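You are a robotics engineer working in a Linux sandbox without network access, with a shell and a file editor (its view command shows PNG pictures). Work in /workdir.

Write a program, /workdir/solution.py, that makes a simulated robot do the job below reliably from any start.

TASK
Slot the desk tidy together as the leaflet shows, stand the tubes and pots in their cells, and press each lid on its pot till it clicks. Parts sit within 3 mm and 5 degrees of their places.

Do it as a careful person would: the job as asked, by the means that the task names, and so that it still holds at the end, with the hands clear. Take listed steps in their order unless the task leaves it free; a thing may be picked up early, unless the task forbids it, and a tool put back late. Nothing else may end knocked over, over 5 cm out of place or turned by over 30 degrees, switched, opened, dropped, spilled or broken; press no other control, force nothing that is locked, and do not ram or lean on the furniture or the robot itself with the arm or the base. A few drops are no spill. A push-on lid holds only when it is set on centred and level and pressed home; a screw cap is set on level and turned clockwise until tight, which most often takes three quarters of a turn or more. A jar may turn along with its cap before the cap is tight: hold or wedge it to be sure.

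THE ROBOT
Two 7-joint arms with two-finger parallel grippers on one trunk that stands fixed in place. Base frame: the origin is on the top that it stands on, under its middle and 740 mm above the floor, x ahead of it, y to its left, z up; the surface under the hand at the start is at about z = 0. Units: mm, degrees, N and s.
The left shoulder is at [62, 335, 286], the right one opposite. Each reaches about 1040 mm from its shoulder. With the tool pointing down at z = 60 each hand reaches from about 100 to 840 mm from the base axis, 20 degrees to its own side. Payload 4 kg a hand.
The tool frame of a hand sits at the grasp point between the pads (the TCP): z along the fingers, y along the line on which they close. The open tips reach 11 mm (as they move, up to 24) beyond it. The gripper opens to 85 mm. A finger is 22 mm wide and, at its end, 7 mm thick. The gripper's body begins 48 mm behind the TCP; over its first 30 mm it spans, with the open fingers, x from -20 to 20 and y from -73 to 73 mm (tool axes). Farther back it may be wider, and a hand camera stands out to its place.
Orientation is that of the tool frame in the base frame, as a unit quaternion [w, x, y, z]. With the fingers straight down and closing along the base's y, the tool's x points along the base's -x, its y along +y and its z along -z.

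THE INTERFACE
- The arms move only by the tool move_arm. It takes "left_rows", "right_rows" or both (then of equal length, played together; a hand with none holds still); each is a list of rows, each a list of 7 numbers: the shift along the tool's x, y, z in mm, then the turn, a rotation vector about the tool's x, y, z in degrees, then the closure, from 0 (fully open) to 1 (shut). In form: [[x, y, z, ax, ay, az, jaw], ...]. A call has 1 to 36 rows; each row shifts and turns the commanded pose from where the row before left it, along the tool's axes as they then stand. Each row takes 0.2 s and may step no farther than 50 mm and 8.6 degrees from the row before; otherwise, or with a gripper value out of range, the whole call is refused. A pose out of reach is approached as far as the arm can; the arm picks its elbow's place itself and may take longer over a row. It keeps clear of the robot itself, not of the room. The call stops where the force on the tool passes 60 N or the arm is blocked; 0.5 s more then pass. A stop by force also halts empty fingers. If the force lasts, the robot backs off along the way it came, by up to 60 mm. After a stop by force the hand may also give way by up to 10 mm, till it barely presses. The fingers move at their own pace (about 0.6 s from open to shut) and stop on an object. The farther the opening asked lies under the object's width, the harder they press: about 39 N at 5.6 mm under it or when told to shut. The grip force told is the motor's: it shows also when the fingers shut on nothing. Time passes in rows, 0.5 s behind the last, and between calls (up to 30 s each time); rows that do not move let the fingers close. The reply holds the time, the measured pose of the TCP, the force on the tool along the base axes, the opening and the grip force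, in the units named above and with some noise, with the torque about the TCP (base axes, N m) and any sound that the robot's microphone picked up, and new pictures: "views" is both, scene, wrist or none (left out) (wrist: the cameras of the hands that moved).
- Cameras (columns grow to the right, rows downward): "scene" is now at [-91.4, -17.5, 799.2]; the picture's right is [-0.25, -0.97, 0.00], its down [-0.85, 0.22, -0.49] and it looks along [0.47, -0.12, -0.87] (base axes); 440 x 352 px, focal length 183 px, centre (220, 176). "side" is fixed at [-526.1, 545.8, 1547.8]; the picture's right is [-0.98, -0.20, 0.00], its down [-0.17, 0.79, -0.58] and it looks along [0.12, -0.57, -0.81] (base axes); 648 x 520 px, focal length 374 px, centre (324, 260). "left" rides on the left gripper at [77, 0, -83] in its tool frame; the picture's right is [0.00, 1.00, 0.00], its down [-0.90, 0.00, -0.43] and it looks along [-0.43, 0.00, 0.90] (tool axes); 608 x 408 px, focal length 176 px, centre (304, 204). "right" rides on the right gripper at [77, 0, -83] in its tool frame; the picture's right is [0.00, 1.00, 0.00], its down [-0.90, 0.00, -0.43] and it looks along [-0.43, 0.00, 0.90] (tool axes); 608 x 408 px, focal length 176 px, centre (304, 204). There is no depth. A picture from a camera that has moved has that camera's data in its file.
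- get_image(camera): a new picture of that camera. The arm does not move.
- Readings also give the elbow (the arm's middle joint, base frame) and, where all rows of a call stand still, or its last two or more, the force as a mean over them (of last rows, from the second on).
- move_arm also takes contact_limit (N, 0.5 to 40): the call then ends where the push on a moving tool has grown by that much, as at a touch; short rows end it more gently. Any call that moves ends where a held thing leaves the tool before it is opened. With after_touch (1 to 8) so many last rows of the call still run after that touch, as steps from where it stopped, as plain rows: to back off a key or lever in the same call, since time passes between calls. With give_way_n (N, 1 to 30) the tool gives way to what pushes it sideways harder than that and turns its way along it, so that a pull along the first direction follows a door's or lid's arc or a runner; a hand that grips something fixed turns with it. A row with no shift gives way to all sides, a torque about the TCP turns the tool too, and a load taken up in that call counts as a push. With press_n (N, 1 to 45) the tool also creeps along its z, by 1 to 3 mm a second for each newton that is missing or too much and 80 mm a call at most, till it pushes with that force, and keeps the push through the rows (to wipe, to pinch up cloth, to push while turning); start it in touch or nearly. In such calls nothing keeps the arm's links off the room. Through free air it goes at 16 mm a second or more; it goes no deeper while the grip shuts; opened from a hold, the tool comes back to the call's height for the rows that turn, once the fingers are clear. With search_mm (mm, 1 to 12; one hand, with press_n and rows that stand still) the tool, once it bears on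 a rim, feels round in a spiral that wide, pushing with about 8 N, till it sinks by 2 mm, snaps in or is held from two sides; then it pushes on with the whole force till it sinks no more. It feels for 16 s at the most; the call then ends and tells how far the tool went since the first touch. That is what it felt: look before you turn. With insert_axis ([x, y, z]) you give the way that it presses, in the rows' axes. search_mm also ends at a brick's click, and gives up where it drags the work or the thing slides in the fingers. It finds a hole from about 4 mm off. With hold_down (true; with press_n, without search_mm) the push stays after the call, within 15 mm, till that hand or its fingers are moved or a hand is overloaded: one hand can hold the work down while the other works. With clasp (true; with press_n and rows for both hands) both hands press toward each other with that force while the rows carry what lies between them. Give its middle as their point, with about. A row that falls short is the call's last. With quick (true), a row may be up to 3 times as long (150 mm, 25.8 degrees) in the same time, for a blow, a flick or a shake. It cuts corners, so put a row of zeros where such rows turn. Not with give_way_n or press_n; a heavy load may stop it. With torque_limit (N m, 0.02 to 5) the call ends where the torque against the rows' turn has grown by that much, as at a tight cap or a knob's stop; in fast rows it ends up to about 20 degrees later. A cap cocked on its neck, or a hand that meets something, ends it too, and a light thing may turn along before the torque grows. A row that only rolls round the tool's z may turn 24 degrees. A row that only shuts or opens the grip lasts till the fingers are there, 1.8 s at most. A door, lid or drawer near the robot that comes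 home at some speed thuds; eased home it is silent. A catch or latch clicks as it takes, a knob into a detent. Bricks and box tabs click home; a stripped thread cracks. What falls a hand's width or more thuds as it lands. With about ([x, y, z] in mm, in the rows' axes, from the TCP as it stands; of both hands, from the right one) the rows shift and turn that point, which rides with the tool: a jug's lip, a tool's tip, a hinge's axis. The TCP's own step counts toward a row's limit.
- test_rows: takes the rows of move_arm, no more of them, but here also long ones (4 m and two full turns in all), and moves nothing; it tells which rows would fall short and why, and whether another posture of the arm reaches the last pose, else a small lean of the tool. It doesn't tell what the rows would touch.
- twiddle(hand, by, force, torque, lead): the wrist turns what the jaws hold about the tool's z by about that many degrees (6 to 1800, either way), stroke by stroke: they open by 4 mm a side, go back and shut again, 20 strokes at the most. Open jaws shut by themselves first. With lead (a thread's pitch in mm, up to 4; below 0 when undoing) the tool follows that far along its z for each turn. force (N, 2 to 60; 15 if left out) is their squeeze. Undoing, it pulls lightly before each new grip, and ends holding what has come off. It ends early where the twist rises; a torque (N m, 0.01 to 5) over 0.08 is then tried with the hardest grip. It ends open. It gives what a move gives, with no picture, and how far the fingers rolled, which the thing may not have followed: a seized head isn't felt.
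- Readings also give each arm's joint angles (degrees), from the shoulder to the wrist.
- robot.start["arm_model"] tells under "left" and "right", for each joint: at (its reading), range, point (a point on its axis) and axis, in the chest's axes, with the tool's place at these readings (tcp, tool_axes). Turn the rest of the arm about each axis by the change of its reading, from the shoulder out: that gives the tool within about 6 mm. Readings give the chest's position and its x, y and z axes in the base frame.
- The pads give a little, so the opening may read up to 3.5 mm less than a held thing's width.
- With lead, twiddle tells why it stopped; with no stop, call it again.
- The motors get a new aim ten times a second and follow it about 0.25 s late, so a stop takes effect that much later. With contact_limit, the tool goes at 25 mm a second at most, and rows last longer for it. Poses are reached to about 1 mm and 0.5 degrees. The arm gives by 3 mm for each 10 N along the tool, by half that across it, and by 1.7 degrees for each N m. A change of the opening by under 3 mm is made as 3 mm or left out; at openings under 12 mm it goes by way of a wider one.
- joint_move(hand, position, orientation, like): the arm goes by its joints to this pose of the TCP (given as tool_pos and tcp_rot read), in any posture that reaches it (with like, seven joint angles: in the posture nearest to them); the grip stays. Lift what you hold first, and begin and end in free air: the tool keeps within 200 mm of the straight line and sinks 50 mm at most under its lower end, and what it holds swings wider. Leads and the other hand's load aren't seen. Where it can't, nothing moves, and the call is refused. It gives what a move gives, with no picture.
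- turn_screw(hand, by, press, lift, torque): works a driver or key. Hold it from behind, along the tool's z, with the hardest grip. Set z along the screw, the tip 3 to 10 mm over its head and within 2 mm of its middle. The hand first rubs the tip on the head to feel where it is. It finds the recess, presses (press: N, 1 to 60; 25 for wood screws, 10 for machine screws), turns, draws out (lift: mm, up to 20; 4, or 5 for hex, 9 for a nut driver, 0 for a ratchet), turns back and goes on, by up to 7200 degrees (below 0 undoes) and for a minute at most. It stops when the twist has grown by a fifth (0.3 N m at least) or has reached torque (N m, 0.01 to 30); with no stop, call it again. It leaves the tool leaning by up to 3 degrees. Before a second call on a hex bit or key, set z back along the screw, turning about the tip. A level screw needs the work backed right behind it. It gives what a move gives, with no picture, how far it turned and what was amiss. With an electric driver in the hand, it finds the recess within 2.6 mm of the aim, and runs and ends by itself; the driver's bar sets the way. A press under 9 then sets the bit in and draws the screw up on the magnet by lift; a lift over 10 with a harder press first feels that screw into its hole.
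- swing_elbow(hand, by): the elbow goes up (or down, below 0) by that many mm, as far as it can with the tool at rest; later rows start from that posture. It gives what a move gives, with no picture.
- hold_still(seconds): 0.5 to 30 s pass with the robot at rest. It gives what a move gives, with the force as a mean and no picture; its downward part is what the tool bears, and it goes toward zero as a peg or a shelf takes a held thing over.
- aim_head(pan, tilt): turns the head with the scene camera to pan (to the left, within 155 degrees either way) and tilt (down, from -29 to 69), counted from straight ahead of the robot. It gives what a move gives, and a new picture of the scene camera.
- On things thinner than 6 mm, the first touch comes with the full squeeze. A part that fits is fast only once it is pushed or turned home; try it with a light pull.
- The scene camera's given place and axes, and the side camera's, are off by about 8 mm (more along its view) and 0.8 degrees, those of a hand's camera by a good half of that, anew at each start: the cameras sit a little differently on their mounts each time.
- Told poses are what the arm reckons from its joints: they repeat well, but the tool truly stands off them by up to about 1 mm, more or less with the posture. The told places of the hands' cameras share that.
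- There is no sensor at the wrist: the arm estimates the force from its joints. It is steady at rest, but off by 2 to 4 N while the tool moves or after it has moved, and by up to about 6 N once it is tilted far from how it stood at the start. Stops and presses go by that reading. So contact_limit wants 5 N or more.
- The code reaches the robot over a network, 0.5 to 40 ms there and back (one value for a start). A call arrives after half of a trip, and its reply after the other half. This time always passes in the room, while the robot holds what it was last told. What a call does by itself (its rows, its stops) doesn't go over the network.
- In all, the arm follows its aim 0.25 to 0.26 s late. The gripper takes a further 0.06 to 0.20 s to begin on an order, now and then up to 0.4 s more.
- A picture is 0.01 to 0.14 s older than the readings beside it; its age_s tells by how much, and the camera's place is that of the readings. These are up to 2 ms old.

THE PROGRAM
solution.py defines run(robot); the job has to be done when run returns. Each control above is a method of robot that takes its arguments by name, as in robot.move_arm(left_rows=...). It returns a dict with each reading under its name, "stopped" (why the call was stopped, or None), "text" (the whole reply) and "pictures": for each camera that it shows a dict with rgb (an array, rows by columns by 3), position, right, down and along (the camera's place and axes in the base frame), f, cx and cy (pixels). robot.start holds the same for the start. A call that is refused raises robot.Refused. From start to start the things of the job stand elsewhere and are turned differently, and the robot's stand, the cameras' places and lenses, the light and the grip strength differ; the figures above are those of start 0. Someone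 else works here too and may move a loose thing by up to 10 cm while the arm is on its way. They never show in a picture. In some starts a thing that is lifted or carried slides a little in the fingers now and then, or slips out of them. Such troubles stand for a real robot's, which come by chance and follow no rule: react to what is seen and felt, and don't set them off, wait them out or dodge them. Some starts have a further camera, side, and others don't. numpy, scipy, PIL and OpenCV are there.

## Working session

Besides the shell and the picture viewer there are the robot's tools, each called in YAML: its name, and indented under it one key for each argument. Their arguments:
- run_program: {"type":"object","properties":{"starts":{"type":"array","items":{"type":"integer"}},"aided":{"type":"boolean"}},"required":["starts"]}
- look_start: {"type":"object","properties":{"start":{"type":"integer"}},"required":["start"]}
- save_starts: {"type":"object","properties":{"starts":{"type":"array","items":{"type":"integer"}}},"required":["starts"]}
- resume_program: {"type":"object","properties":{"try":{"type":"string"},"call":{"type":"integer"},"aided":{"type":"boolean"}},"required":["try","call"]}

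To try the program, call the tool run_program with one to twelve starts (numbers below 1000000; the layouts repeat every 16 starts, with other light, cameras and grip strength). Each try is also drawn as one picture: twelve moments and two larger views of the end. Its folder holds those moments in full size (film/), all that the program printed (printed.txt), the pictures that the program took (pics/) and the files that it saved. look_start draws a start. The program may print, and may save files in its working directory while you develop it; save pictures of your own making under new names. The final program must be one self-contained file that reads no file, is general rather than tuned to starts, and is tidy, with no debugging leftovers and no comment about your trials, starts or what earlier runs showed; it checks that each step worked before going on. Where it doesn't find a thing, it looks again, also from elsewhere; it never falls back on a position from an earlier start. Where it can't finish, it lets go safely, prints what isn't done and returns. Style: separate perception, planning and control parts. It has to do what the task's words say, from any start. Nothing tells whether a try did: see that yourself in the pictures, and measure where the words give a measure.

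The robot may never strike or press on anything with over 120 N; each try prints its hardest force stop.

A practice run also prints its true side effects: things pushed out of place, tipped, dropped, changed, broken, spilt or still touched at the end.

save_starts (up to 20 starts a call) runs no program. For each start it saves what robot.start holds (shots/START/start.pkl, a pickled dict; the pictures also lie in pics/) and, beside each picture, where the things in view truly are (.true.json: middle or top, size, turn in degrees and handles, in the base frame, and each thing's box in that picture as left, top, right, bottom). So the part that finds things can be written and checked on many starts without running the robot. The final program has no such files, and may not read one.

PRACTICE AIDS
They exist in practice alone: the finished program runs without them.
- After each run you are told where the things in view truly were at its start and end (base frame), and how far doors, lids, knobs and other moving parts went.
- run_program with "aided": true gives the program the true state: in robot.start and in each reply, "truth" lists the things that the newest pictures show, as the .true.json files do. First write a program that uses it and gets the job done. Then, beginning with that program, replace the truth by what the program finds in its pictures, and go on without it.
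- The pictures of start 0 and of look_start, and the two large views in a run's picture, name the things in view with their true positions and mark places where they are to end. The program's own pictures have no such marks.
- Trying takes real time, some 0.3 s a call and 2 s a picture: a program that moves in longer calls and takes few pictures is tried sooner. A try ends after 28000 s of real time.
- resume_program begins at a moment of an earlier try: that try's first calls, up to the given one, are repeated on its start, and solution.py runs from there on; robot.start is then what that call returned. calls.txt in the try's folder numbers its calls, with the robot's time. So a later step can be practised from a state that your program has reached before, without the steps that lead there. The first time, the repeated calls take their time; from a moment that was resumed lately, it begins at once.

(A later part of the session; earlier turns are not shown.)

```bash
cd /workdir; sed -n 328,352p dev/src/50_job.py; cat dev/src/27_fallen.py dev/src/28_held.py
```

```text
        hold.update(reference)
        self.check_hold()
        guess = hold.pose(holder.pose)
        self.arm, = (arm for arm in self.arms if arm is not holder)
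        self.arm.asked = FULL_OPENING
        fit = fit_held_by_top(self.views_from(poses_facing(guess.apply(hold.part.middle), self.arm)), hold.part, guess)
        self.use(holder)
        note('checked', self, hold.part, fit, guess)
        if fit.share() > 0.6:
            grasp = between_pads(hold.part, fit.pose.inverse() @ reference.tool)
            holder.hold = Hold(hold.part, hold.opening, grasp, grasp, reference)

    def pinch(self, part, pinch):
        """Grips a fallen part across its width and lifts it a little.  Returns whether that worked."""
        self.use(pinch.arm)
        arm, way_out, opening = self.arm, -pinch.tool.rot[:, 2], min(FULL_OPENING, pinch.width + 11.0)
        arm.asked = opening
        self.reach(pinch.tool, way_out)
        note('pinching', self, pinch)
        if np.linalg.norm(arm.pose.pos - pinch.tool.pos) < 3.5:
            arm.grip(pinch.width - 9.0)
            note('pinched', self, pinch)
            if abs(arm.opening - pinch.width) < 6.0:
                grasp = self.scene.loose[part].inverse() @ arm.pose
                arm.hold = Hold(part, arm.opening, grasp, grasp)
def brownness(rgb):
    """A measure of colour that shadows hardly change: grey board is low in it, wood middling, brown board high."""
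    logs = np.log(rgb + 6.0)
    return logs[..., 0] - logs[..., 2] + 0.16 * logs.mean(-1)


def likeness(part, rgb, wood):
    """How far each pixel's colour speaks for the part, from -1 to 1, where bare wood shows the colour `wood`."""
    if isinstance(part, Panel):
        browner = brownness(rgb) - brownness(wood)
        greener = np.log((rgb[..., 1] + 6.0) / (rgb[..., 0] + 6.0) * wood[0] / wood[1])
        votes = np.min([browner - part.shade[0], part.shade[1] - browner, 0.3 - greener], 0) / 0.06
    else:
        votes = 4.0 * tint(part, rgb.reshape(-1, 3)).reshape(rgb.shape[:2]) - 1.0
    return np.clip(votes, -1.0, 1.0) * np.clip(rgb.max(-1) / 60.0, 0.0, 1.0) ** 2


class Witness:
    """What a view shows beyond the known things: colours, at half its size, and edges."""

    def __init__(self, view, scene):
        self.view, self.votes = view, None
        rows, columns = np.mgrid[0:view.rgb.shape[0]:2, 0:view.rgb.shape[1]:2] + 0.5
        rays = view.camera.apply(np.dstack([(np.dstack([columns, rows]) - view.centre) / view.focal, np.ones_like(rows)]))
        trays, parts, leaflets = (np.min([solid.entry(view.camera.pos, rays) for solid in solids], 0).clip(max=2000.0)
                                  for solids in (map(Solid, scene.trays()), scene.solids(), [Solid(scene.leaflets())]))
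        self.depth = np.float32(np.minimum(trays, parts))
        self.rgb = cv2.resize(view.rgb, rows.shape[::-1], interpolation=cv2.INTER_AREA)
        self.wood = self.rgb[(view.free[::2, ::2] > 0) & (trays < parts)]
        self.explained = cv2.dilate(np.uint8(np.minimum(parts, leaflets) < trays), np.ones((3, 3))) > 0
        logs = cv2.GaussianBlur(np.log(view.rgb + 15.0), (0, 0), 0.8)
        slopes = (np.gradient(logs, axis=1) + 1j * np.gradient(logs, axis=0)) ** 2
        known = np.kron(cv2.morphologyEx(self.depth, cv2.MORPH_GRADIENT, np.ones((3, 3))) > 14.0, np.ones((2, 2)))
        slopes = slopes.mean(-1) / (np.abs(slopes).mean(-1) + 0.035 ** 2) * view.free * (1.0 - 0.6 * known)
        self.edges = cv2.GaussianBlur(np.float32(np.dstack([slopes.real, slopes.imag])), (0, 0), 0.8)

    def ask_for(self, part, wood):
        votes = np.minimum(likeness(part, self.rgb, wood), np.where(self.explained, 0.2, 1.0))
        self.votes = np.float32(votes * self.view.free[::2, ::2])

    def _sight(self, points):
        view = self.view
        pixels = view.project(points)
        depth = view.pick(self.depth, pixels / 2 - 0.25, cv2.INTER_NEAREST)
        return pixels, (points - view.camera.pos) @ view.camera.rot[:, 2] < depth + 4.0

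    def colour(self, points):
        """How far the colour at rows of points speaks for the part asked for; 0 where they are hidden."""
        pixels, in_sight = self._sight(points)
        return self.view.pick(self.votes, pixels / 2 - 0.25) * in_sight

    def lines(self, points, ahead):
        """How well the picture's edges run from rows of points toward those ahead, from -1 to 1."""
        pixels, in_sight = self._sight(points)
        run, edges = (self.view.project(ahead) - pixels) @ [1, 1j], self.view.pick(self.edges, pixels) @ [1, -1j]
        return -(edges * run ** 2).real / (np.abs(run) ** 2 + 1e-3) * in_sight


def panel_lines(panel, x=0.0, spacing=4.0):
    """The border and the sides of the notches in a plane of a panel."""
    border = panel.border() + [x, 0.0, 0.0]
    return (sum(line_edge(a, b, unit((a + b) / 2 - border.mean(0)), ANY_CHANGE, 0, spacing)
                for a, b in zip(border, np.roll(border, -1, 0)))
            + sum(line_edge([x, y + side * NOTCH / 2, low + 1.0], [x, y + side * NOTCH / 2, high - 1.0], [0, side, 0],
                            ANY_CHANGE, NOTCHES, spacing) for y, low, high in panel.notches for side in (-1, 1)))


class Search:
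    """A search for a part that may lie any way up.  Many poses are tried at once, each as its middle and its axes."""

    def __init__(self, views, part, scene):
        self.part = part
        self.witnesses = [Witness(view, scene) for view in views]
        wood = np.concatenate([witness.wood for witness in self.witnesses])
        for witness in self.witnesses:
            witness.ask_for(part, np.median(wood, 0) if len(wood) else np.array([200.0, 175.0, 145.0]))
        self.tops = np.concatenate([pose.apply(other.outline()[::4]) for other, pose in scene.poses().items()])
        self.supports = KDTree(self.tops)
        self.random = np.random.default_rng(0)

    def _placed(self, points, middles, axes):
        return (points - self.part.middle) @ axes.transpose(0, 2, 1) + middles[:, None]

    def _cuts(self, middles, axes):
        """How many points on the tops of known things lie above the panel."""
        panel, tops = self.part, self.tops[np.linalg.norm(self.tops - middles.mean(0), axis=1) < 260.0]
        local = (tops - middles[:, None]) @ axes + panel.middle
        drop = local[..., 0] / np.where(np.abs(axes[:, 2:, 0]) < 0.05, 0.05, axes[:, 2:, 0])
        y, z = local[..., 1] - drop * axes[:, 2:, 1], local[..., 2] - drop * axes[:, 2:, 2]
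        return ((drop > 6.0) & (np.abs(y) < panel.half_length - 4.0) & (z > 4.0) & (z < panel.top(y) - 4.0)).sum(1)

    def _afloat(self, middles, lowest):
        """How unlikely it is that the part rests as high as it does, for want of a known thing near it."""
        gaps = self.supports.query(middles)[0] - np.linalg.norm(self.part.corners() - self.part.middle, axis=1).max()
        return 0.03 * np.minimum(lowest - BASE_TOP - 10.0, gaps + 20.0).clip(0.0)

    def _panel_scores(self, middles, axes, sharp):
        panel, lines, border = self.part, panel_lines(self.part, spacing=12.0), self.part.border(6.0)
        halo = np.linspace(border, np.roll(border, -1, 0), 4, endpoint=False).reshape(-1, 3)
        inside, outside, starts, ends = (self._placed(points, middles, axes) for points in
                                         (panel.filling(), halo, lines.points, lines.points + lines.along))
        scores = []
        for witness in self.witnesses:
            facing = (unit(witness.view.camera.pos - middles) * axes[:, :, 0]).sum(1)
            score = np.abs(facing) ** 0.5 * (witness.colour(inside).mean(1) - witness.colour(outside).clip(0.0).mean(1))
            to_face = (np.sign(facing)[:, None] * BOARD / 2 * axes[:, :, 0])[:, None]
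            scores.append(score + 1.5 * witness.lines(starts + to_face, ends + to_face).mean(1) if sharp else score)
        return np.mean(scores, 0) - 0.1 * self._cuts(middles, axes).clip(max=5)

    def scores(self, middles, axes, sharp=True):
        """How well the views bear the poses out: by colour, and with `sharp` by edges too."""
        lowest = self._placed(self.part.corners(), middles, axes)[..., 2].min(1)
        unlikely = -0.1 * lowest.clip(max=0.0) + self._afloat(middles, lowest)
        if isinstance(self.part, Panel):
            return self._panel_scores(middles, axes, sharp) - unlikely
        inside = self._placed(self.part.filling(), middles, axes)
        return np.mean([witness.colour(inside).mean(1) for witness in self.witnesses], 0) - unlikely

    def _scatter(self, place, reach, number, yaw=None):
        """Random poses round a place, most of them such as things come to rest in; with a yaw, leaning ones about along it."""
        def often(usual, unusual):
            return np.where(self.random.random(number) < 0.6, usual, unusual)

        uniform = partial(self.random.uniform, size=number)
        if yaw is None:
            angles = np.c_[often(self.random.choice([-90, 0, 90], number) + uniform(-12, 12), uniform(-180, 180)),
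                           often(uniform(-3, 3), self.random.normal(0, 18, number)), uniform(0, 360)]
            rest = often(uniform(0, BASE_TOP), uniform(0, 90))
        else:
            angles, rest = np.c_[uniform(-60, 60), uniform(-2, 2), yaw + uniform(-6, 6)], uniform(RACK_FLOOR, BASE_TOP + 2.0)
        axes = Rotation.from_euler("yxz", angles, degrees=True).as_matrix()
        lowest = self._placed(self.part.corners(), np.zeros((number, 3)), axes)[..., 2].min(1)
        return place * [1, 1, 0] + np.c_[uniform(-reach, reach), uniform(-reach, reach), rest - lowest], axes

    def guesses(self, place, reach, yaw=None, count=8):
        """The likeliest poses round a place: the best of many, improved by ever smaller random steps."""
        batches = [self._scatter(place, reach, 10000, yaw) for _ in range(6 if yaw is None else 2)]
        scores = np.concatenate([self.scores(*batch, sharp=yaw is not None) for batch in batches])
        middles, axes = (np.concatenate(values) for values in zip(*batches))
        rounds = list(zip((1000, 600, 400, 300, 200, 150, 100, 60, 60, 60), np.geomspace(12.0, 1.5, 10)))
        for keep, step in rounds if yaw is None else rounds[5:]:
            brood = 6000 // keep
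            parents = np.repeat(np.argsort(-scores)[:keep], brood)
            steps = step * self.random.normal(size=(len(parents), 6)) * self.random.random((len(parents), 1))
            steps[::brood] = 0.0
            middles, axes = middles[parents] + steps[:, :3], axes[parents] @ turn(steps[:, 3:] * [1, 2, 1])
            scores = self.scores(middles, axes, sharp=step < 7.0)
            best = scores.reshape(keep, brood).argmax(1) + brood * np.arange(keep)
            middles, axes, scores = middles[best], axes[best], scores[best]
        poses = []
        for index in np.argsort(-scores):
            pose = Pose(middles[index] - axes[index] @ self.part.middle, axes[index])
            if all(np.linalg.norm(pose.pos - other.pos) > 5.0 for other in poses):
                poses.append(pose)
        return poses[:count]


def edges_any_way(part, view, pose):
    """The edges that a part shows plainly in the view."""
    eye = pose.local(view.camera.pos)
    if isinstance(part, Panel):
        lines = panel_lines(part, math.copysign(BOARD / 2, eye[0]))
        sight = unit(eye - lines.points)
        return lines[np.where(lines.label == NOTCHES, np.abs(sight[:, 0]) > 0.35, (sight * lines.across).sum(1) < 0.15)]
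    if isinstance(part, Cup):
        bodies, top = [cylinder(CUP_RADIUS, 0.0, part.height)], circle_edge(CUP_BORE, part.height, -1.0)
    else:
        bodies = [cylinder(CUP_RADIUS, PLUG, LID_DISC), cylinder(CUP_BORE, 0.0, PLUG),
                  cylinder(KNOB_RADIUS, LID_DISC, part.height, 12)]
        top = circle_edge(KNOB_RADIUS, part.height, 1.0, BLUE, KNOB, 20)
    return silhouette(view, pose, bodies, ANY_CHANGE) + top[unit(eye - top.points)[:, 2] > 0.2]


def fit_any_way(views, part, guess, blockers=(), reaches=(5, 3, 2, 1.5), slack=(6, 6, 6, 8, 8, 8)):
    """A part's pose near the guess, whichever way up it is."""
    panels = [(part, level(0.0, 0.0, 0.0))] if isinstance(part, Panel) else []
    return fit_edges(views, partial(edges_any_way, part), guess, [*slack[:5], slack[5] * len(panels)], reaches, blockers,
                     panels=panels)


def find_any_way(views, part, scene, place, reach):
    """The likeliest pose for a part that has fallen round a place.

    A panel is known by its colour, flutes and notches; it is likelier to lie flat, or to stand in or by its groove."""
    search, blockers = Search(views, part, scene), [*scene.solids(), *map(Solid, scene.trays(BASE_TOP - 3.0))]

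    def judged(guess, favour=1.0, **options):
        fit = fit_any_way(views, part, guess, blockers, **options)
        score, colour = (search.scores(fit.pose.apply([part.middle]), fit.pose.rot[None], sharp)[0] for sharp in (True, False))
        flutes = fit.count(FLUTES) / max(40, sum(match.expected for match in fit.matches[len(views):]))
        marks = np.clip(max(colour, 0.0) / 0.5 + flutes / 0.6 + fit.count(NOTCHES) / 150, 0.1, 1.0)
        sureness = favour * marks * fit.share() ** 2 * np.clip(score, 0.0, 1.0) ** 0.5
        note('judged', part, fit, score, favour)
        return sureness * fit.count() ** 0.7 * (1.0 + 0.5 * flutes), Sighting(sureness, fit.pose)

    turned_over = Pose(2.0 * part.filling().mean(0) * UP, turn([0.0, 180.0, 0.0]))
    verdicts = [judged(pose) for guess in search.guesses(place, reach) for pose in (guess, guess @ turned_over)]
    if isinstance(part, Panel):
        for groove in (scene.seat(part), scene.base @ part.home):
            if np.linalg.norm(groove.pos - place) < reach:
                verdicts += [judged(guess) for guess in search.guesses(groove.pos, 70.0, groove.yaw, 5)]
                verdicts.append(judged(groove, 1.4, reaches=(2, 1.5), slack=(1, 0.3, 0, 0, 3, 0)))
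        best = max(verdicts, key=first)[1].pose
        verdicts += [judged(part.laid_flat(best, z), 1.1, slack=(0.3, 6, 6, 8, 0, 0)) for z in (BOARD / 2, BASE_TOP + BOARD / 2)]
    return max(verdicts, key=first)[1]


def fit_held_by_edges(views, panel, guess):
    """The pose of a panel that is held by its edges, where it may have slid along or swung."""
    fits = [fit_any_way(views, panel, guess.nudged([0, along, 0, 0, 0, swing]), reaches=(4, 2, 1.5))
            for along in (0.0, -7.0, 7.0, -14.0, 14.0) for swing in (0.0, -8.0, 8.0)]
    return max(fits, key=Fit.count)


def fit_held_by_top(views, panel, guess):
    """The pose of a panel that is held by its faces, anywhere near the guess in its own plane."""
    fits = [fit_any_way(views, panel, guess.nudged([0, along, up, pitch, 0, 0]), reaches=(4, 2, 1.5), slack=(1, 9, 9, 9, 0.5, 0.5))
            for along, up, pitch in itertools.product((0.0, -9.0, 9.0), (0.0, -8.0, 8.0, -16.0), (0.0, -6.0, 6.0))]
    return max(fits, key=Fit.count)


def flute_pattern(view, panel, held, along):
    """The zigzag on a held panel's top edge at these places along it, free of light and shade."""
    points = np.stack(np.broadcast_arrays(panel.zigzag + np.array([-1.3, 0.0, 1.3]), along[:, None], panel.top(along)[:, None]), -1)
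    pixels = view.project(held.apply(points), view.mount)
    left, middle, right = view.pick(view.shade, pixels, cv2.INTER_CUBIC).T
    pattern = np.array([left - right, 0.5 * (left + middle + right) / 3])
    pattern -= gaussian_filter1d(pattern, 12.0)
    return pattern / np.sqrt(gaussian_filter1d((pattern ** 2).sum(0), 16.0) + 0.03 ** 2)


def panel_slip(panel, held, before, now):
    """The panel's pose in the tool's frame, from how its top edge has moved since the view `before`.

    A slip is a shift along the panel, a shift up it and a turn about the pads."""
    along = np.arange(-panel.half_length - 25.0, panel.half_length + 25.0, 0.25)
    chosen = np.flatnonzero(np.abs(along) < panel.half_length + 1.0)[::3]
    old, edge = flute_pattern(before, panel, held, along)[:, chosen], along[chosen] + 1j * panel.top(along[chosen])
    coarse = np.array(list(itertools.product(np.arange(-12, 12.1, 0.75), np.arange(-2, 2.1), np.arange(-12, 12.1))))
    fine = np.array(list(itertools.product(np.linspace(-1, 1, 9), repeat=3)))

    def likeliest(sunk, *grids):
        lowered = held @ level(0.0, 0.0, -sunk)
        new, pads = flute_pattern(now, panel, lowered, along), lowered.local([0.0, 0.0, 10.0])
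        eye, pivot, slip = lowered.local(now.mount.pos) @ [0, 1, 1j], pads @ [0, 1, 1j], np.zeros(3)
        for grid in grids:
            slips = slip + grid
            ray = (edge - pivot) * np.exp(1j * np.radians(slips[:, 2:])) + pivot + slips[:, :1] + 1j * slips[:, 1:2] - eye
            seen_at = eye.real + ray.real * (panel.top(eye.real) - eye.imag) / (ray.imag - panel.slope * ray.real)
            scores = (sum(np.interp(seen_at, along, b) @ a for a, b in zip(old, new)) / len(chosen)
                      - np.linalg.norm((slips - [0.0, sunk, 0.0]) * [0.012, 0.003, 0.012], axis=1))
            slip = slips[scores.argmax()]
        return scores.max(), lowered @ Pose(pads + [0.0, *slip[:2]], turn([slip[2], 0.0, 0.0])) @ level(*-pads)

    score, pose = max((likeliest(sunk, coarse, fine) for sunk in np.arange(-4.0, 29.0, 4.0)), key=first)
    return pose if score > likeliest(0.0, np.zeros((1, 3)))[0] + 0.03 else held


@dataclass
class Hold:
    """A part in a hand: the fingers' opening, the tool's pose in the part's frame as taken and as it now is,
    and for a panel held by its top the view at the grip."""
    part: Part
    opening: float
    taken: Pose
    grasp: Pose
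    reference: View = None

    def update(self, view):
        if self.reference:
            self.grasp = panel_slip(self.part, self.taken.inverse(), self.reference, view).inverse()

    def pose(self, tool):
        return tool @ self.grasp.inverse()

    def solid(self, tool):
        return Solid(self.pose(tool).apply(self.part.corners()))
```

```bash
cd /workdir; cat dev/src/10_kit.py dev/src/05_robot.py dev/src/40_arm.py
```

```text
# ======================================================================================
# The kit, as the leaflet shows it
# ======================================================================================

PITCH = 56.0
BOARD = 4.0
NOTCH = 4.6
FLUTE = 7.6
BASE_HALF = (100.0, 75.5)
BASE_TOP = 15.0
FRONT_STRIPE = 72.0
GROOVE_FLOOR = 7.0
GROOVE_HALF = (3.3, 68.5)
GROOVES = (-1.5 * PITCH, -0.5 * PITCH, 0.5 * PITCH, 1.5 * PITCH)
RACK_PITCH = 34.0
RACK_TOP = 14.0
RACK_FLOOR = 6.0
LEAFLET_FOOT, LEAFLET_SLOPE, LEAFLET_ENDS = 75.0, 1.3, (-230, 600)
CUP_RADIUS = 22.0
CUP_BORE = 18.5
LID_DISC = 11.0
KNOB_RADIUS = 7.1
PLUG = 6.0
COLOURS = {"purple": (280.0, 48.0), "teal": (179.0, 22.0), "blue": (216.0, 17.0),
           "yellow": (52.0, 15.0), "orange": (25.0, 11.0), "red": (3.0, 12.0)}


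@dataclass(eq=False)
class Part:
    """A part's frame lies in the middle of its underside; `home` is that frame in the base's.

    Each kind gives the `corners` of its hull, points `filling` its coloured body and the `outline` of its top."""
    name: str
    home: Pose
    height: float

    @property
    def middle(self):
        return self.height / 2 * UP


@dataclass(eq=False)
class Panel(Part):
    """Its x is across the board, its y along it and uphill; `height` is that of its middle.

    The corrugation that shows in its top edge runs along x = `zigzag`.  A notch is given by its y
    and the heights between which it runs; `shade` is how much browner than wood its faces are."""
    half_length: float
    slope: float
    zigzag: float
    notches: list
    shade: tuple
    width = BOARD

    def top(self, y):
        return self.height + self.slope * y

    def corners(self):
        return np.array([[x, y, z] for x in (-BOARD / 2, BOARD / 2) for y in (-self.half_length, self.half_length)
                         for z in (0.0, self.top(y))])

    def border(self, grown=0.0):
        """The corners of its middle plane, in order round it."""
        ends = self.half_length + grown
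        return np.array([[0.0, -ends, -grown], [0.0, -ends, self.top(-ends) + grown],
                         [0.0, ends, self.top(ends) + grown], [0.0, ends, -grown]])

    def filling(self):
        front_low, front_high, back_high, back_low = self.border(-4.0)
        return np.linspace(np.linspace(front_low, front_high, 3), np.linspace(back_low, back_high, 3), 7).reshape(-1, 3)

    def outline(self):
        return np.array([[x, y, self.top(y)] for x in (-BOARD / 2, BOARD / 2)
                         for y in np.linspace(-self.half_length, self.half_length, round(self.half_length / 2.5))])

    def stood_up(self, pose):
        """The pose turned about the panel's foot till it no longer leans."""
        return pose.nudged([0, 0, 0, 0, math.degrees(math.atan2(pose.rot[2, 0], pose.rot[2, 2])), 0])

    def laid_flat(self, pose, z):
        """The pose turned the shortest way till the panel lies flat, with its middle at the height z."""
        axes = Rotation.align_vectors([math.copysign(1.0, pose.rot[2, 0]) * UP], [pose.rot[:, 0]])[0].as_matrix() @ pose.rot
        return Pose([*pose.apply(self.middle)[:2], z], axes) @ level(*-self.middle)


@dataclass(eq=False)
class Cup(Part):
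    """A tube or a pot; its colour is a hue and how far the light may shift that."""
    colour: tuple
    width = 2 * CUP_RADIUS

    def corners(self):
        return np.r_[circle(CUP_RADIUS, 0.0, 12), circle(CUP_RADIUS, self.height, 12)]

    def filling(self):
        return np.concatenate([circle(CUP_RADIUS - 3.0, z, 6) for z in np.linspace(3.0, self.height - 5.0, 4)])

    def outline(self):
        return circle(CUP_RADIUS, self.height, 32)


@dataclass(eq=False)
class Lid(Part):
    colour: tuple
    pot: Cup
    width = 2 * KNOB_RADIUS

    def corners(self):
        return np.r_[circle(CUP_RADIUS, PLUG, 12), circle(CUP_RADIUS, LID_DISC, 12), circle(KNOB_RADIUS, self.height, 6)]

    def filling(self):
        return np.concatenate([circle(radius, (PLUG + LID_DISC) / 2, 10) for radius in (15.0, CUP_RADIUS - 1.5)])

    def outline(self):
        return np.r_[circle(CUP_RADIUS, LID_DISC), circle(KNOB_RADIUS, self.height, 8)]


SLOPING = [Panel(f"sloping panel {number}", level(u, 0.0, GROOVE_FLOOR), 56.0, 68.0, 0.25, -0.7,
                 [(-PITCH, 25.0, 38.0), (0.0, 32.0, 52.0), (PITCH, 39.0, 66.0)], (0.07, 0.8))
           for number, u in enumerate(GROOVES, 1)]
SLOTTED = [Panel(f"{name} slotted panel", level(0.0, row * PITCH, BASE_TOP, 90.0), height, 96.0, 0.0, 0.6,
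                 [(u, 0.0, height / 2) for u in GROOVES], (-0.75, -0.15))
           for name, row, height in (("tall", 1, 62.0), ("medium", 0, 48.0), ("low", -1, 34.0))]
TUBES = [Cup(f"{name} tube", level(column * PITCH, PITCH / 2, BASE_TOP), height, COLOURS[name])
         for name, column, height in (("purple", 1, 88.0), ("teal", 0, 100.0), ("blue", -1, 112.0))]
POTS = [Cup(f"{name} pot", level(column * PITCH, -PITCH / 2, BASE_TOP), 62.0, COLOURS[name])
        for name, column in (("red", -1), ("orange", 0), ("yellow", 1))]
LIDS = [Lid(f"{pot.name} lid", pot.home.shifted((pot.height - PLUG) * UP), 26.0, pot.colour, pot) for pot in POTS]
STEPS = [SLOPING, *([panel] for panel in SLOTTED), TUBES, POTS, LIDS]
PARTS = [part for step in STEPS for part in step]


@dataclass(eq=False)
class Rack:
    """A tray with a row of panels along its x."""
    name: str
    half: tuple
    panels: list

    def seat(self, panel):
        return level(RACK_PITCH * (self.panels.index(panel) - (len(self.panels) - 1) / 2), 0.0, RACK_FLOOR)


RACKS = [Rack("rack of sloping panels", (63.3, 76.6), SLOPING), Rack("rack of slotted panels", (46.0, 104.6), SLOTTED[::-1])]


@dataclass
class Scene:
    """What is known of the table: loose parts have a pose on it, fitted ones a pose in the base's frame.

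    `bumps` are points where the fingers have lately been stopped or have found no hold."""
    base: Pose = None
    racks: dict = field(default_factory=dict)
    loose: dict = field(default_factory=dict)
    fitted: dict = field(default_factory=dict)
    bumps: list = field(default_factory=list)

    def poses(self, but=()):
        poses = {**self.loose, **{part: self.base @ pose for part, pose in self.fitted.items()}}
        return {part: pose for part, pose in poses.items() if part not in but}

    def seat(self, panel):
        """Where a panel stands in its rack."""
        return next(pose @ rack.seat(panel) for rack, pose in self.racks.items() if panel in rack.panels)

    def leaflets(self):
        """The corners of the wedge that the leaflets take up, leaning back behind the slotted panels."""
        return self.racks[RACKS[1]].apply([[LEAFLET_FOOT + back, y, z] for y in LEAFLET_ENDS
                                           for back, z in ((-12.0, 0.0), (200.0, 0.0), (190.0, 200.0 * LEAFLET_SLOPE))])

    def trays(self, top=BASE_TOP):
        """The corners of the base and of the racks."""
        return [self.base.apply(block(BASE_HALF, top)), *(pose.apply(block(rack.half, top)) for rack, pose in self.racks.items())]

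    def solids(self, but=()):
        return [Solid(pose.apply(part.corners())) for part, pose in self.poses(but).items()]


# ======================================================================================
# The hand, in the tool's frame
# ======================================================================================

FULL_OPENING = 85.0
CAMERA_MOUNT = Pose([77.0, 0.0, -82.6], np.array([[0.0, 1.0, 0.0], [-0.9026, 0.0, -0.4305],
                                                  [-0.4305, 0.0, 0.9026]]).T)
CAMERA_AND_WRIST = np.array([[[30, -25, -125], [97, 25, -72]], [[-48, -48, -360], [48, 48, -200]]], float)


def tip_reach(opening):
    """How far the finger tips stand beyond the TCP."""
    return float(np.interp(opening, [0, 20, 45, 55, 70, 85], [24.3, 24.2, 22.0, 20.2, 16.5, 11.0]))


@lru_cache(maxsize=64)
def gripper_boxes(opening):
    """The gripper as boxes, each given by two opposite corners."""
    tip, gap = tip_reach(opening), opening / 2
    boxes = [[[-20, -42, -100], [20, 42, -48]], [[-38, -38, -200], [38, 38, -90]], [[-56, -18, -125], [-30, 18, -77]]]
    spans = [(11, gap, gap + 7.5, tip - 7, tip), (11, gap, gap + 12.5, tip - 42, tip - 7),
             (14, gap, gap + 33, tip - 54, tip - 42)]
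    inner, outer = np.linspace(gap, 5, 5), np.linspace(gap + 33, 63 + 0.12 * opening, 5)
    z = np.linspace(tip - 54, -90, 5)
    spans += [(19.5, inner[i], outer[i], z[i], z[i - 1]) for i in range(1, 5)]
    boxes += [[[-x, side * y0, z0], [x, side * y1, z1]] for x, y0, y1, z0, z1 in spans for side in (-1, 1)]
    return np.array(boxes, float)


# ======================================================================================
# Control
# ======================================================================================

GIVE = 0.38


class Arm:
    """One arm: its readings, its moves and its camera."""

    def __init__(self, robot, side):
        self.robot, self.side = robot, side
        self.mirror = 1.0 if side == "left" else -1.0
        self.mount = CAMERA_MOUNT
        self.hold = None
        self.reply = robot.start
        self.aim = self.pose
        self.asked = self.opening
        joints = np.array(robot.start["arm_model"][side]["point"]) + robot.start["chest position"]
        self.shoulder = np.array([*joints[0, :2], joints[1, 2]])
        self.upper_arm = np.linalg.norm(joints[3] - joints[1])
        self.forearm = np.linalg.norm(joints[5] - joints[3])
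        self.hand_length = np.linalg.norm(self.pose.pos - joints[5])

    @property
    def pose(self):
        w, x, y, z = self.reply[f"{self.side}_tcp_rot"]
        return Pose(self.reply[f"{self.side}_tool_pos"], Rotation.from_quat([x, y, z, w]).as_matrix())

    @property
    def opening(self):
        return self.reply[f"{self.side}_opening"]

    @property
    def force(self):
        return np.array(self.reply[f"{self.side}_contact_force"])

    @property
    def joints(self):
        return np.array(self.reply[f"{self.side}_joint angles"])

    @property
    def tips(self):
        """The ends of the two fingers."""
        return self.pose.apply([[0.0, side * (self.opening / 2 + 4.0), tip_reach(self.opening)] for side in (-1, 1)])

    @property
    def has_dropped(self):
        """Whether the fingers have closed on where the held part was."""
        return bool(self.hold) and self.opening < min(self.hold.opening - 2.2, self.asked + 2.0)

    def posture(self, tool):
        """The joint angles for a pose, with the elbow up; None out of reach."""
        wrist = tool.pos - self.hand_length * tool.rot[:, 2] - self.shoulder
        span, a, b = np.linalg.norm(wrist), self.upper_arm, self.forearm
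        bend = (span ** 2 - a ** 2 - b ** 2) / (2 * a * b)
        if not -0.81 < bend < 0.97:
            return None
        elbow = math.degrees(math.acos(bend))
        lift = math.degrees(math.acos(wrist[2] / span) - math.acos((span ** 2 + a ** 2 - b ** 2) / (2 * a * span)))
        hand = (about_z(bearing(wrist)) @ turn([0.0, lift + elbow, 0.0])).T @ tool.rot
        twist = (bearing(hand[:, 2]) + 90.0) % 180.0 - 90.0
        hand = about_z(-twist) @ hand
        return np.array([-self.mirror * bearing(wrist), lift, 0.0, elbow, self.mirror * twist,
                         bearing(hand[[2, 0], 2]), wrap(180.0 + self.mirror * bearing(hand[1, 1::-1]))])

    def way(self, tool):
        """The bearing of the wrist from the shoulder."""
        return bearing(tool.pos - self.hand_length * tool.rot[:, 2] - self.shoulder)

    def roll(self, tool):
        """The angle of the last joint."""
        return wrap(180.0 + self.mirror * (self.way(tool) - tool.heading))

    def _rows(self, poses):
        closure = float(np.clip(1.0 - self.asked / FULL_OPENING, 0.0, 1.0))
        rows, before = [], self.aim
        for pose in poses:
            step = before.inverse() @ pose
            rows.append([*map(float, step.pos), *map(float, turn_vector(step.rot)), closure])
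            before = pose
        return rows

    def follow(self, poses, **options):
        """Moves through the poses, one a row.  Returns why it stopped early, or None."""
        for begin in range(0, len(poses), 36):
            part = poses[begin:begin + 36]
            self.reply = self.robot.move_arm(**{f"{self.side}_rows": self._rows(part)}, **options)
            way = np.linalg.norm(part[-1].pos - self.aim.pos)
            off = part[-1].inverse() @ self.pose
            six = np.r_[off.pos, turn_vector(off.rot)]
            short = np.linalg.norm(six[:3]) > 6.0 or np.linalg.norm(six[3:]) > 3.0
            if self.reply["stopped"] or "press_n" in options or short:
                self.aim = self.pose
                return self.reply["stopped"] or (None if "press_n" in options else "fell short")
            # Rows are steps from the pose last commanded, which is known only by where the tool got to.
            trust = 0.7 if way > 60.0 else 0.3
            self.aim = part[-1].nudged(six * np.repeat([trust, 0.3 * trust], 3))
        return None

    def move(self, goal, step=40.0, **options):
        return self.follow(straight(self.aim, goal, step), **options)

    def settle(self, goal, within=0.5, angle=0.4, tries=4):
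        """Trims the aim till the measured pose is at the goal."""
        for _ in range(tries):
            shift, twist = goal.pos - self.pose.pos, turn_vector(goal.rot @ self.pose.rot.T)
            if np.linalg.norm(shift[:2]) < within and abs(shift[2]) < 1.0 and np.abs(twist).max() < angle:
                break
            trim = np.where(np.abs(twist) < 0.8 * angle, 0.0, 0.6 * twist)
            self.move(Pose(self.aim.pos + 0.6 * shift, turn(trim) @ self.aim.rot))

    def guide(self, start, poses, **options):
        """Follows the poses with the trim that the tool has got at the start."""
        trim = start.inverse() @ self.aim
        return self.follow([pose @ trim for pose in poses], **options)

    def press(self, force, **options):
        """Presses straight down and eases off again.  Returns whether a click was heard."""
        self.follow([self.aim] * 10, press_n=force, **options)
        sounds = " ".join(line for line in self.reply["text"].splitlines() if "heard" in line)
        self.aim = self.pose.shifted(-GIVE * max(0.0, self.force[2]) * UP)
        self.move(self.pose, 4.0)
        return "snap" in sounds or "click" in sounds

    def grip(self, opening):
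        self.asked = opening
        self.follow([self.aim] * 3)

    def look(self):
        self.follow([self.aim], views="wrist")
        picture = self.reply["pictures"][self.side]
        axes = np.array([picture["right"], picture["down"], picture["along"]]).T
        tool = Pose(self.pose.pos, Rotation.from_matrix(axes @ CAMERA_MOUNT.rot.T).as_matrix())
        return View(picture, tool, self.opening, self.mount)

    def swing_to(self, goal):
        """Goes to a pose in free air by the joints, which also brings a strayed elbow back up."""
        joints = self.posture(goal)
        if joints is not None:
            x, y, z, w = Rotation.from_matrix(goal.rot).as_quat()
            with contextlib.suppress(self.robot.Refused):
                self.reply = self.robot.joint_move(hand=self.side, position=goal.pos.tolist(),
                                                   orientation=[w, x, y, z], like=joints.tolist())
                self.aim = self.pose

    def travel(self, goal, height):
        """Goes over to the goal, at the height at least.  Returns why it didn't get there, or None."""
        load = np.linalg.norm(self.hold.grasp.pos) if self.hold else 0.0
        swing = not self.hold and (apart(self.aim, goal) > 220.0 or abs(self.joints[2]) > 25.0)
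        for _ in range(3):
            if swing:
                start, end = (pose.at_height(max(pose.pos[2], SWINGING_HEIGHT + load)) for pose in (self.aim, goal))
                self.move(start)
                self.swing_to(kept_off(self, end))
            stopped = self.follow(route(self, goal, height))
            swing = stopped == "fell short"
            if not swing:
                break
        return stopped
```

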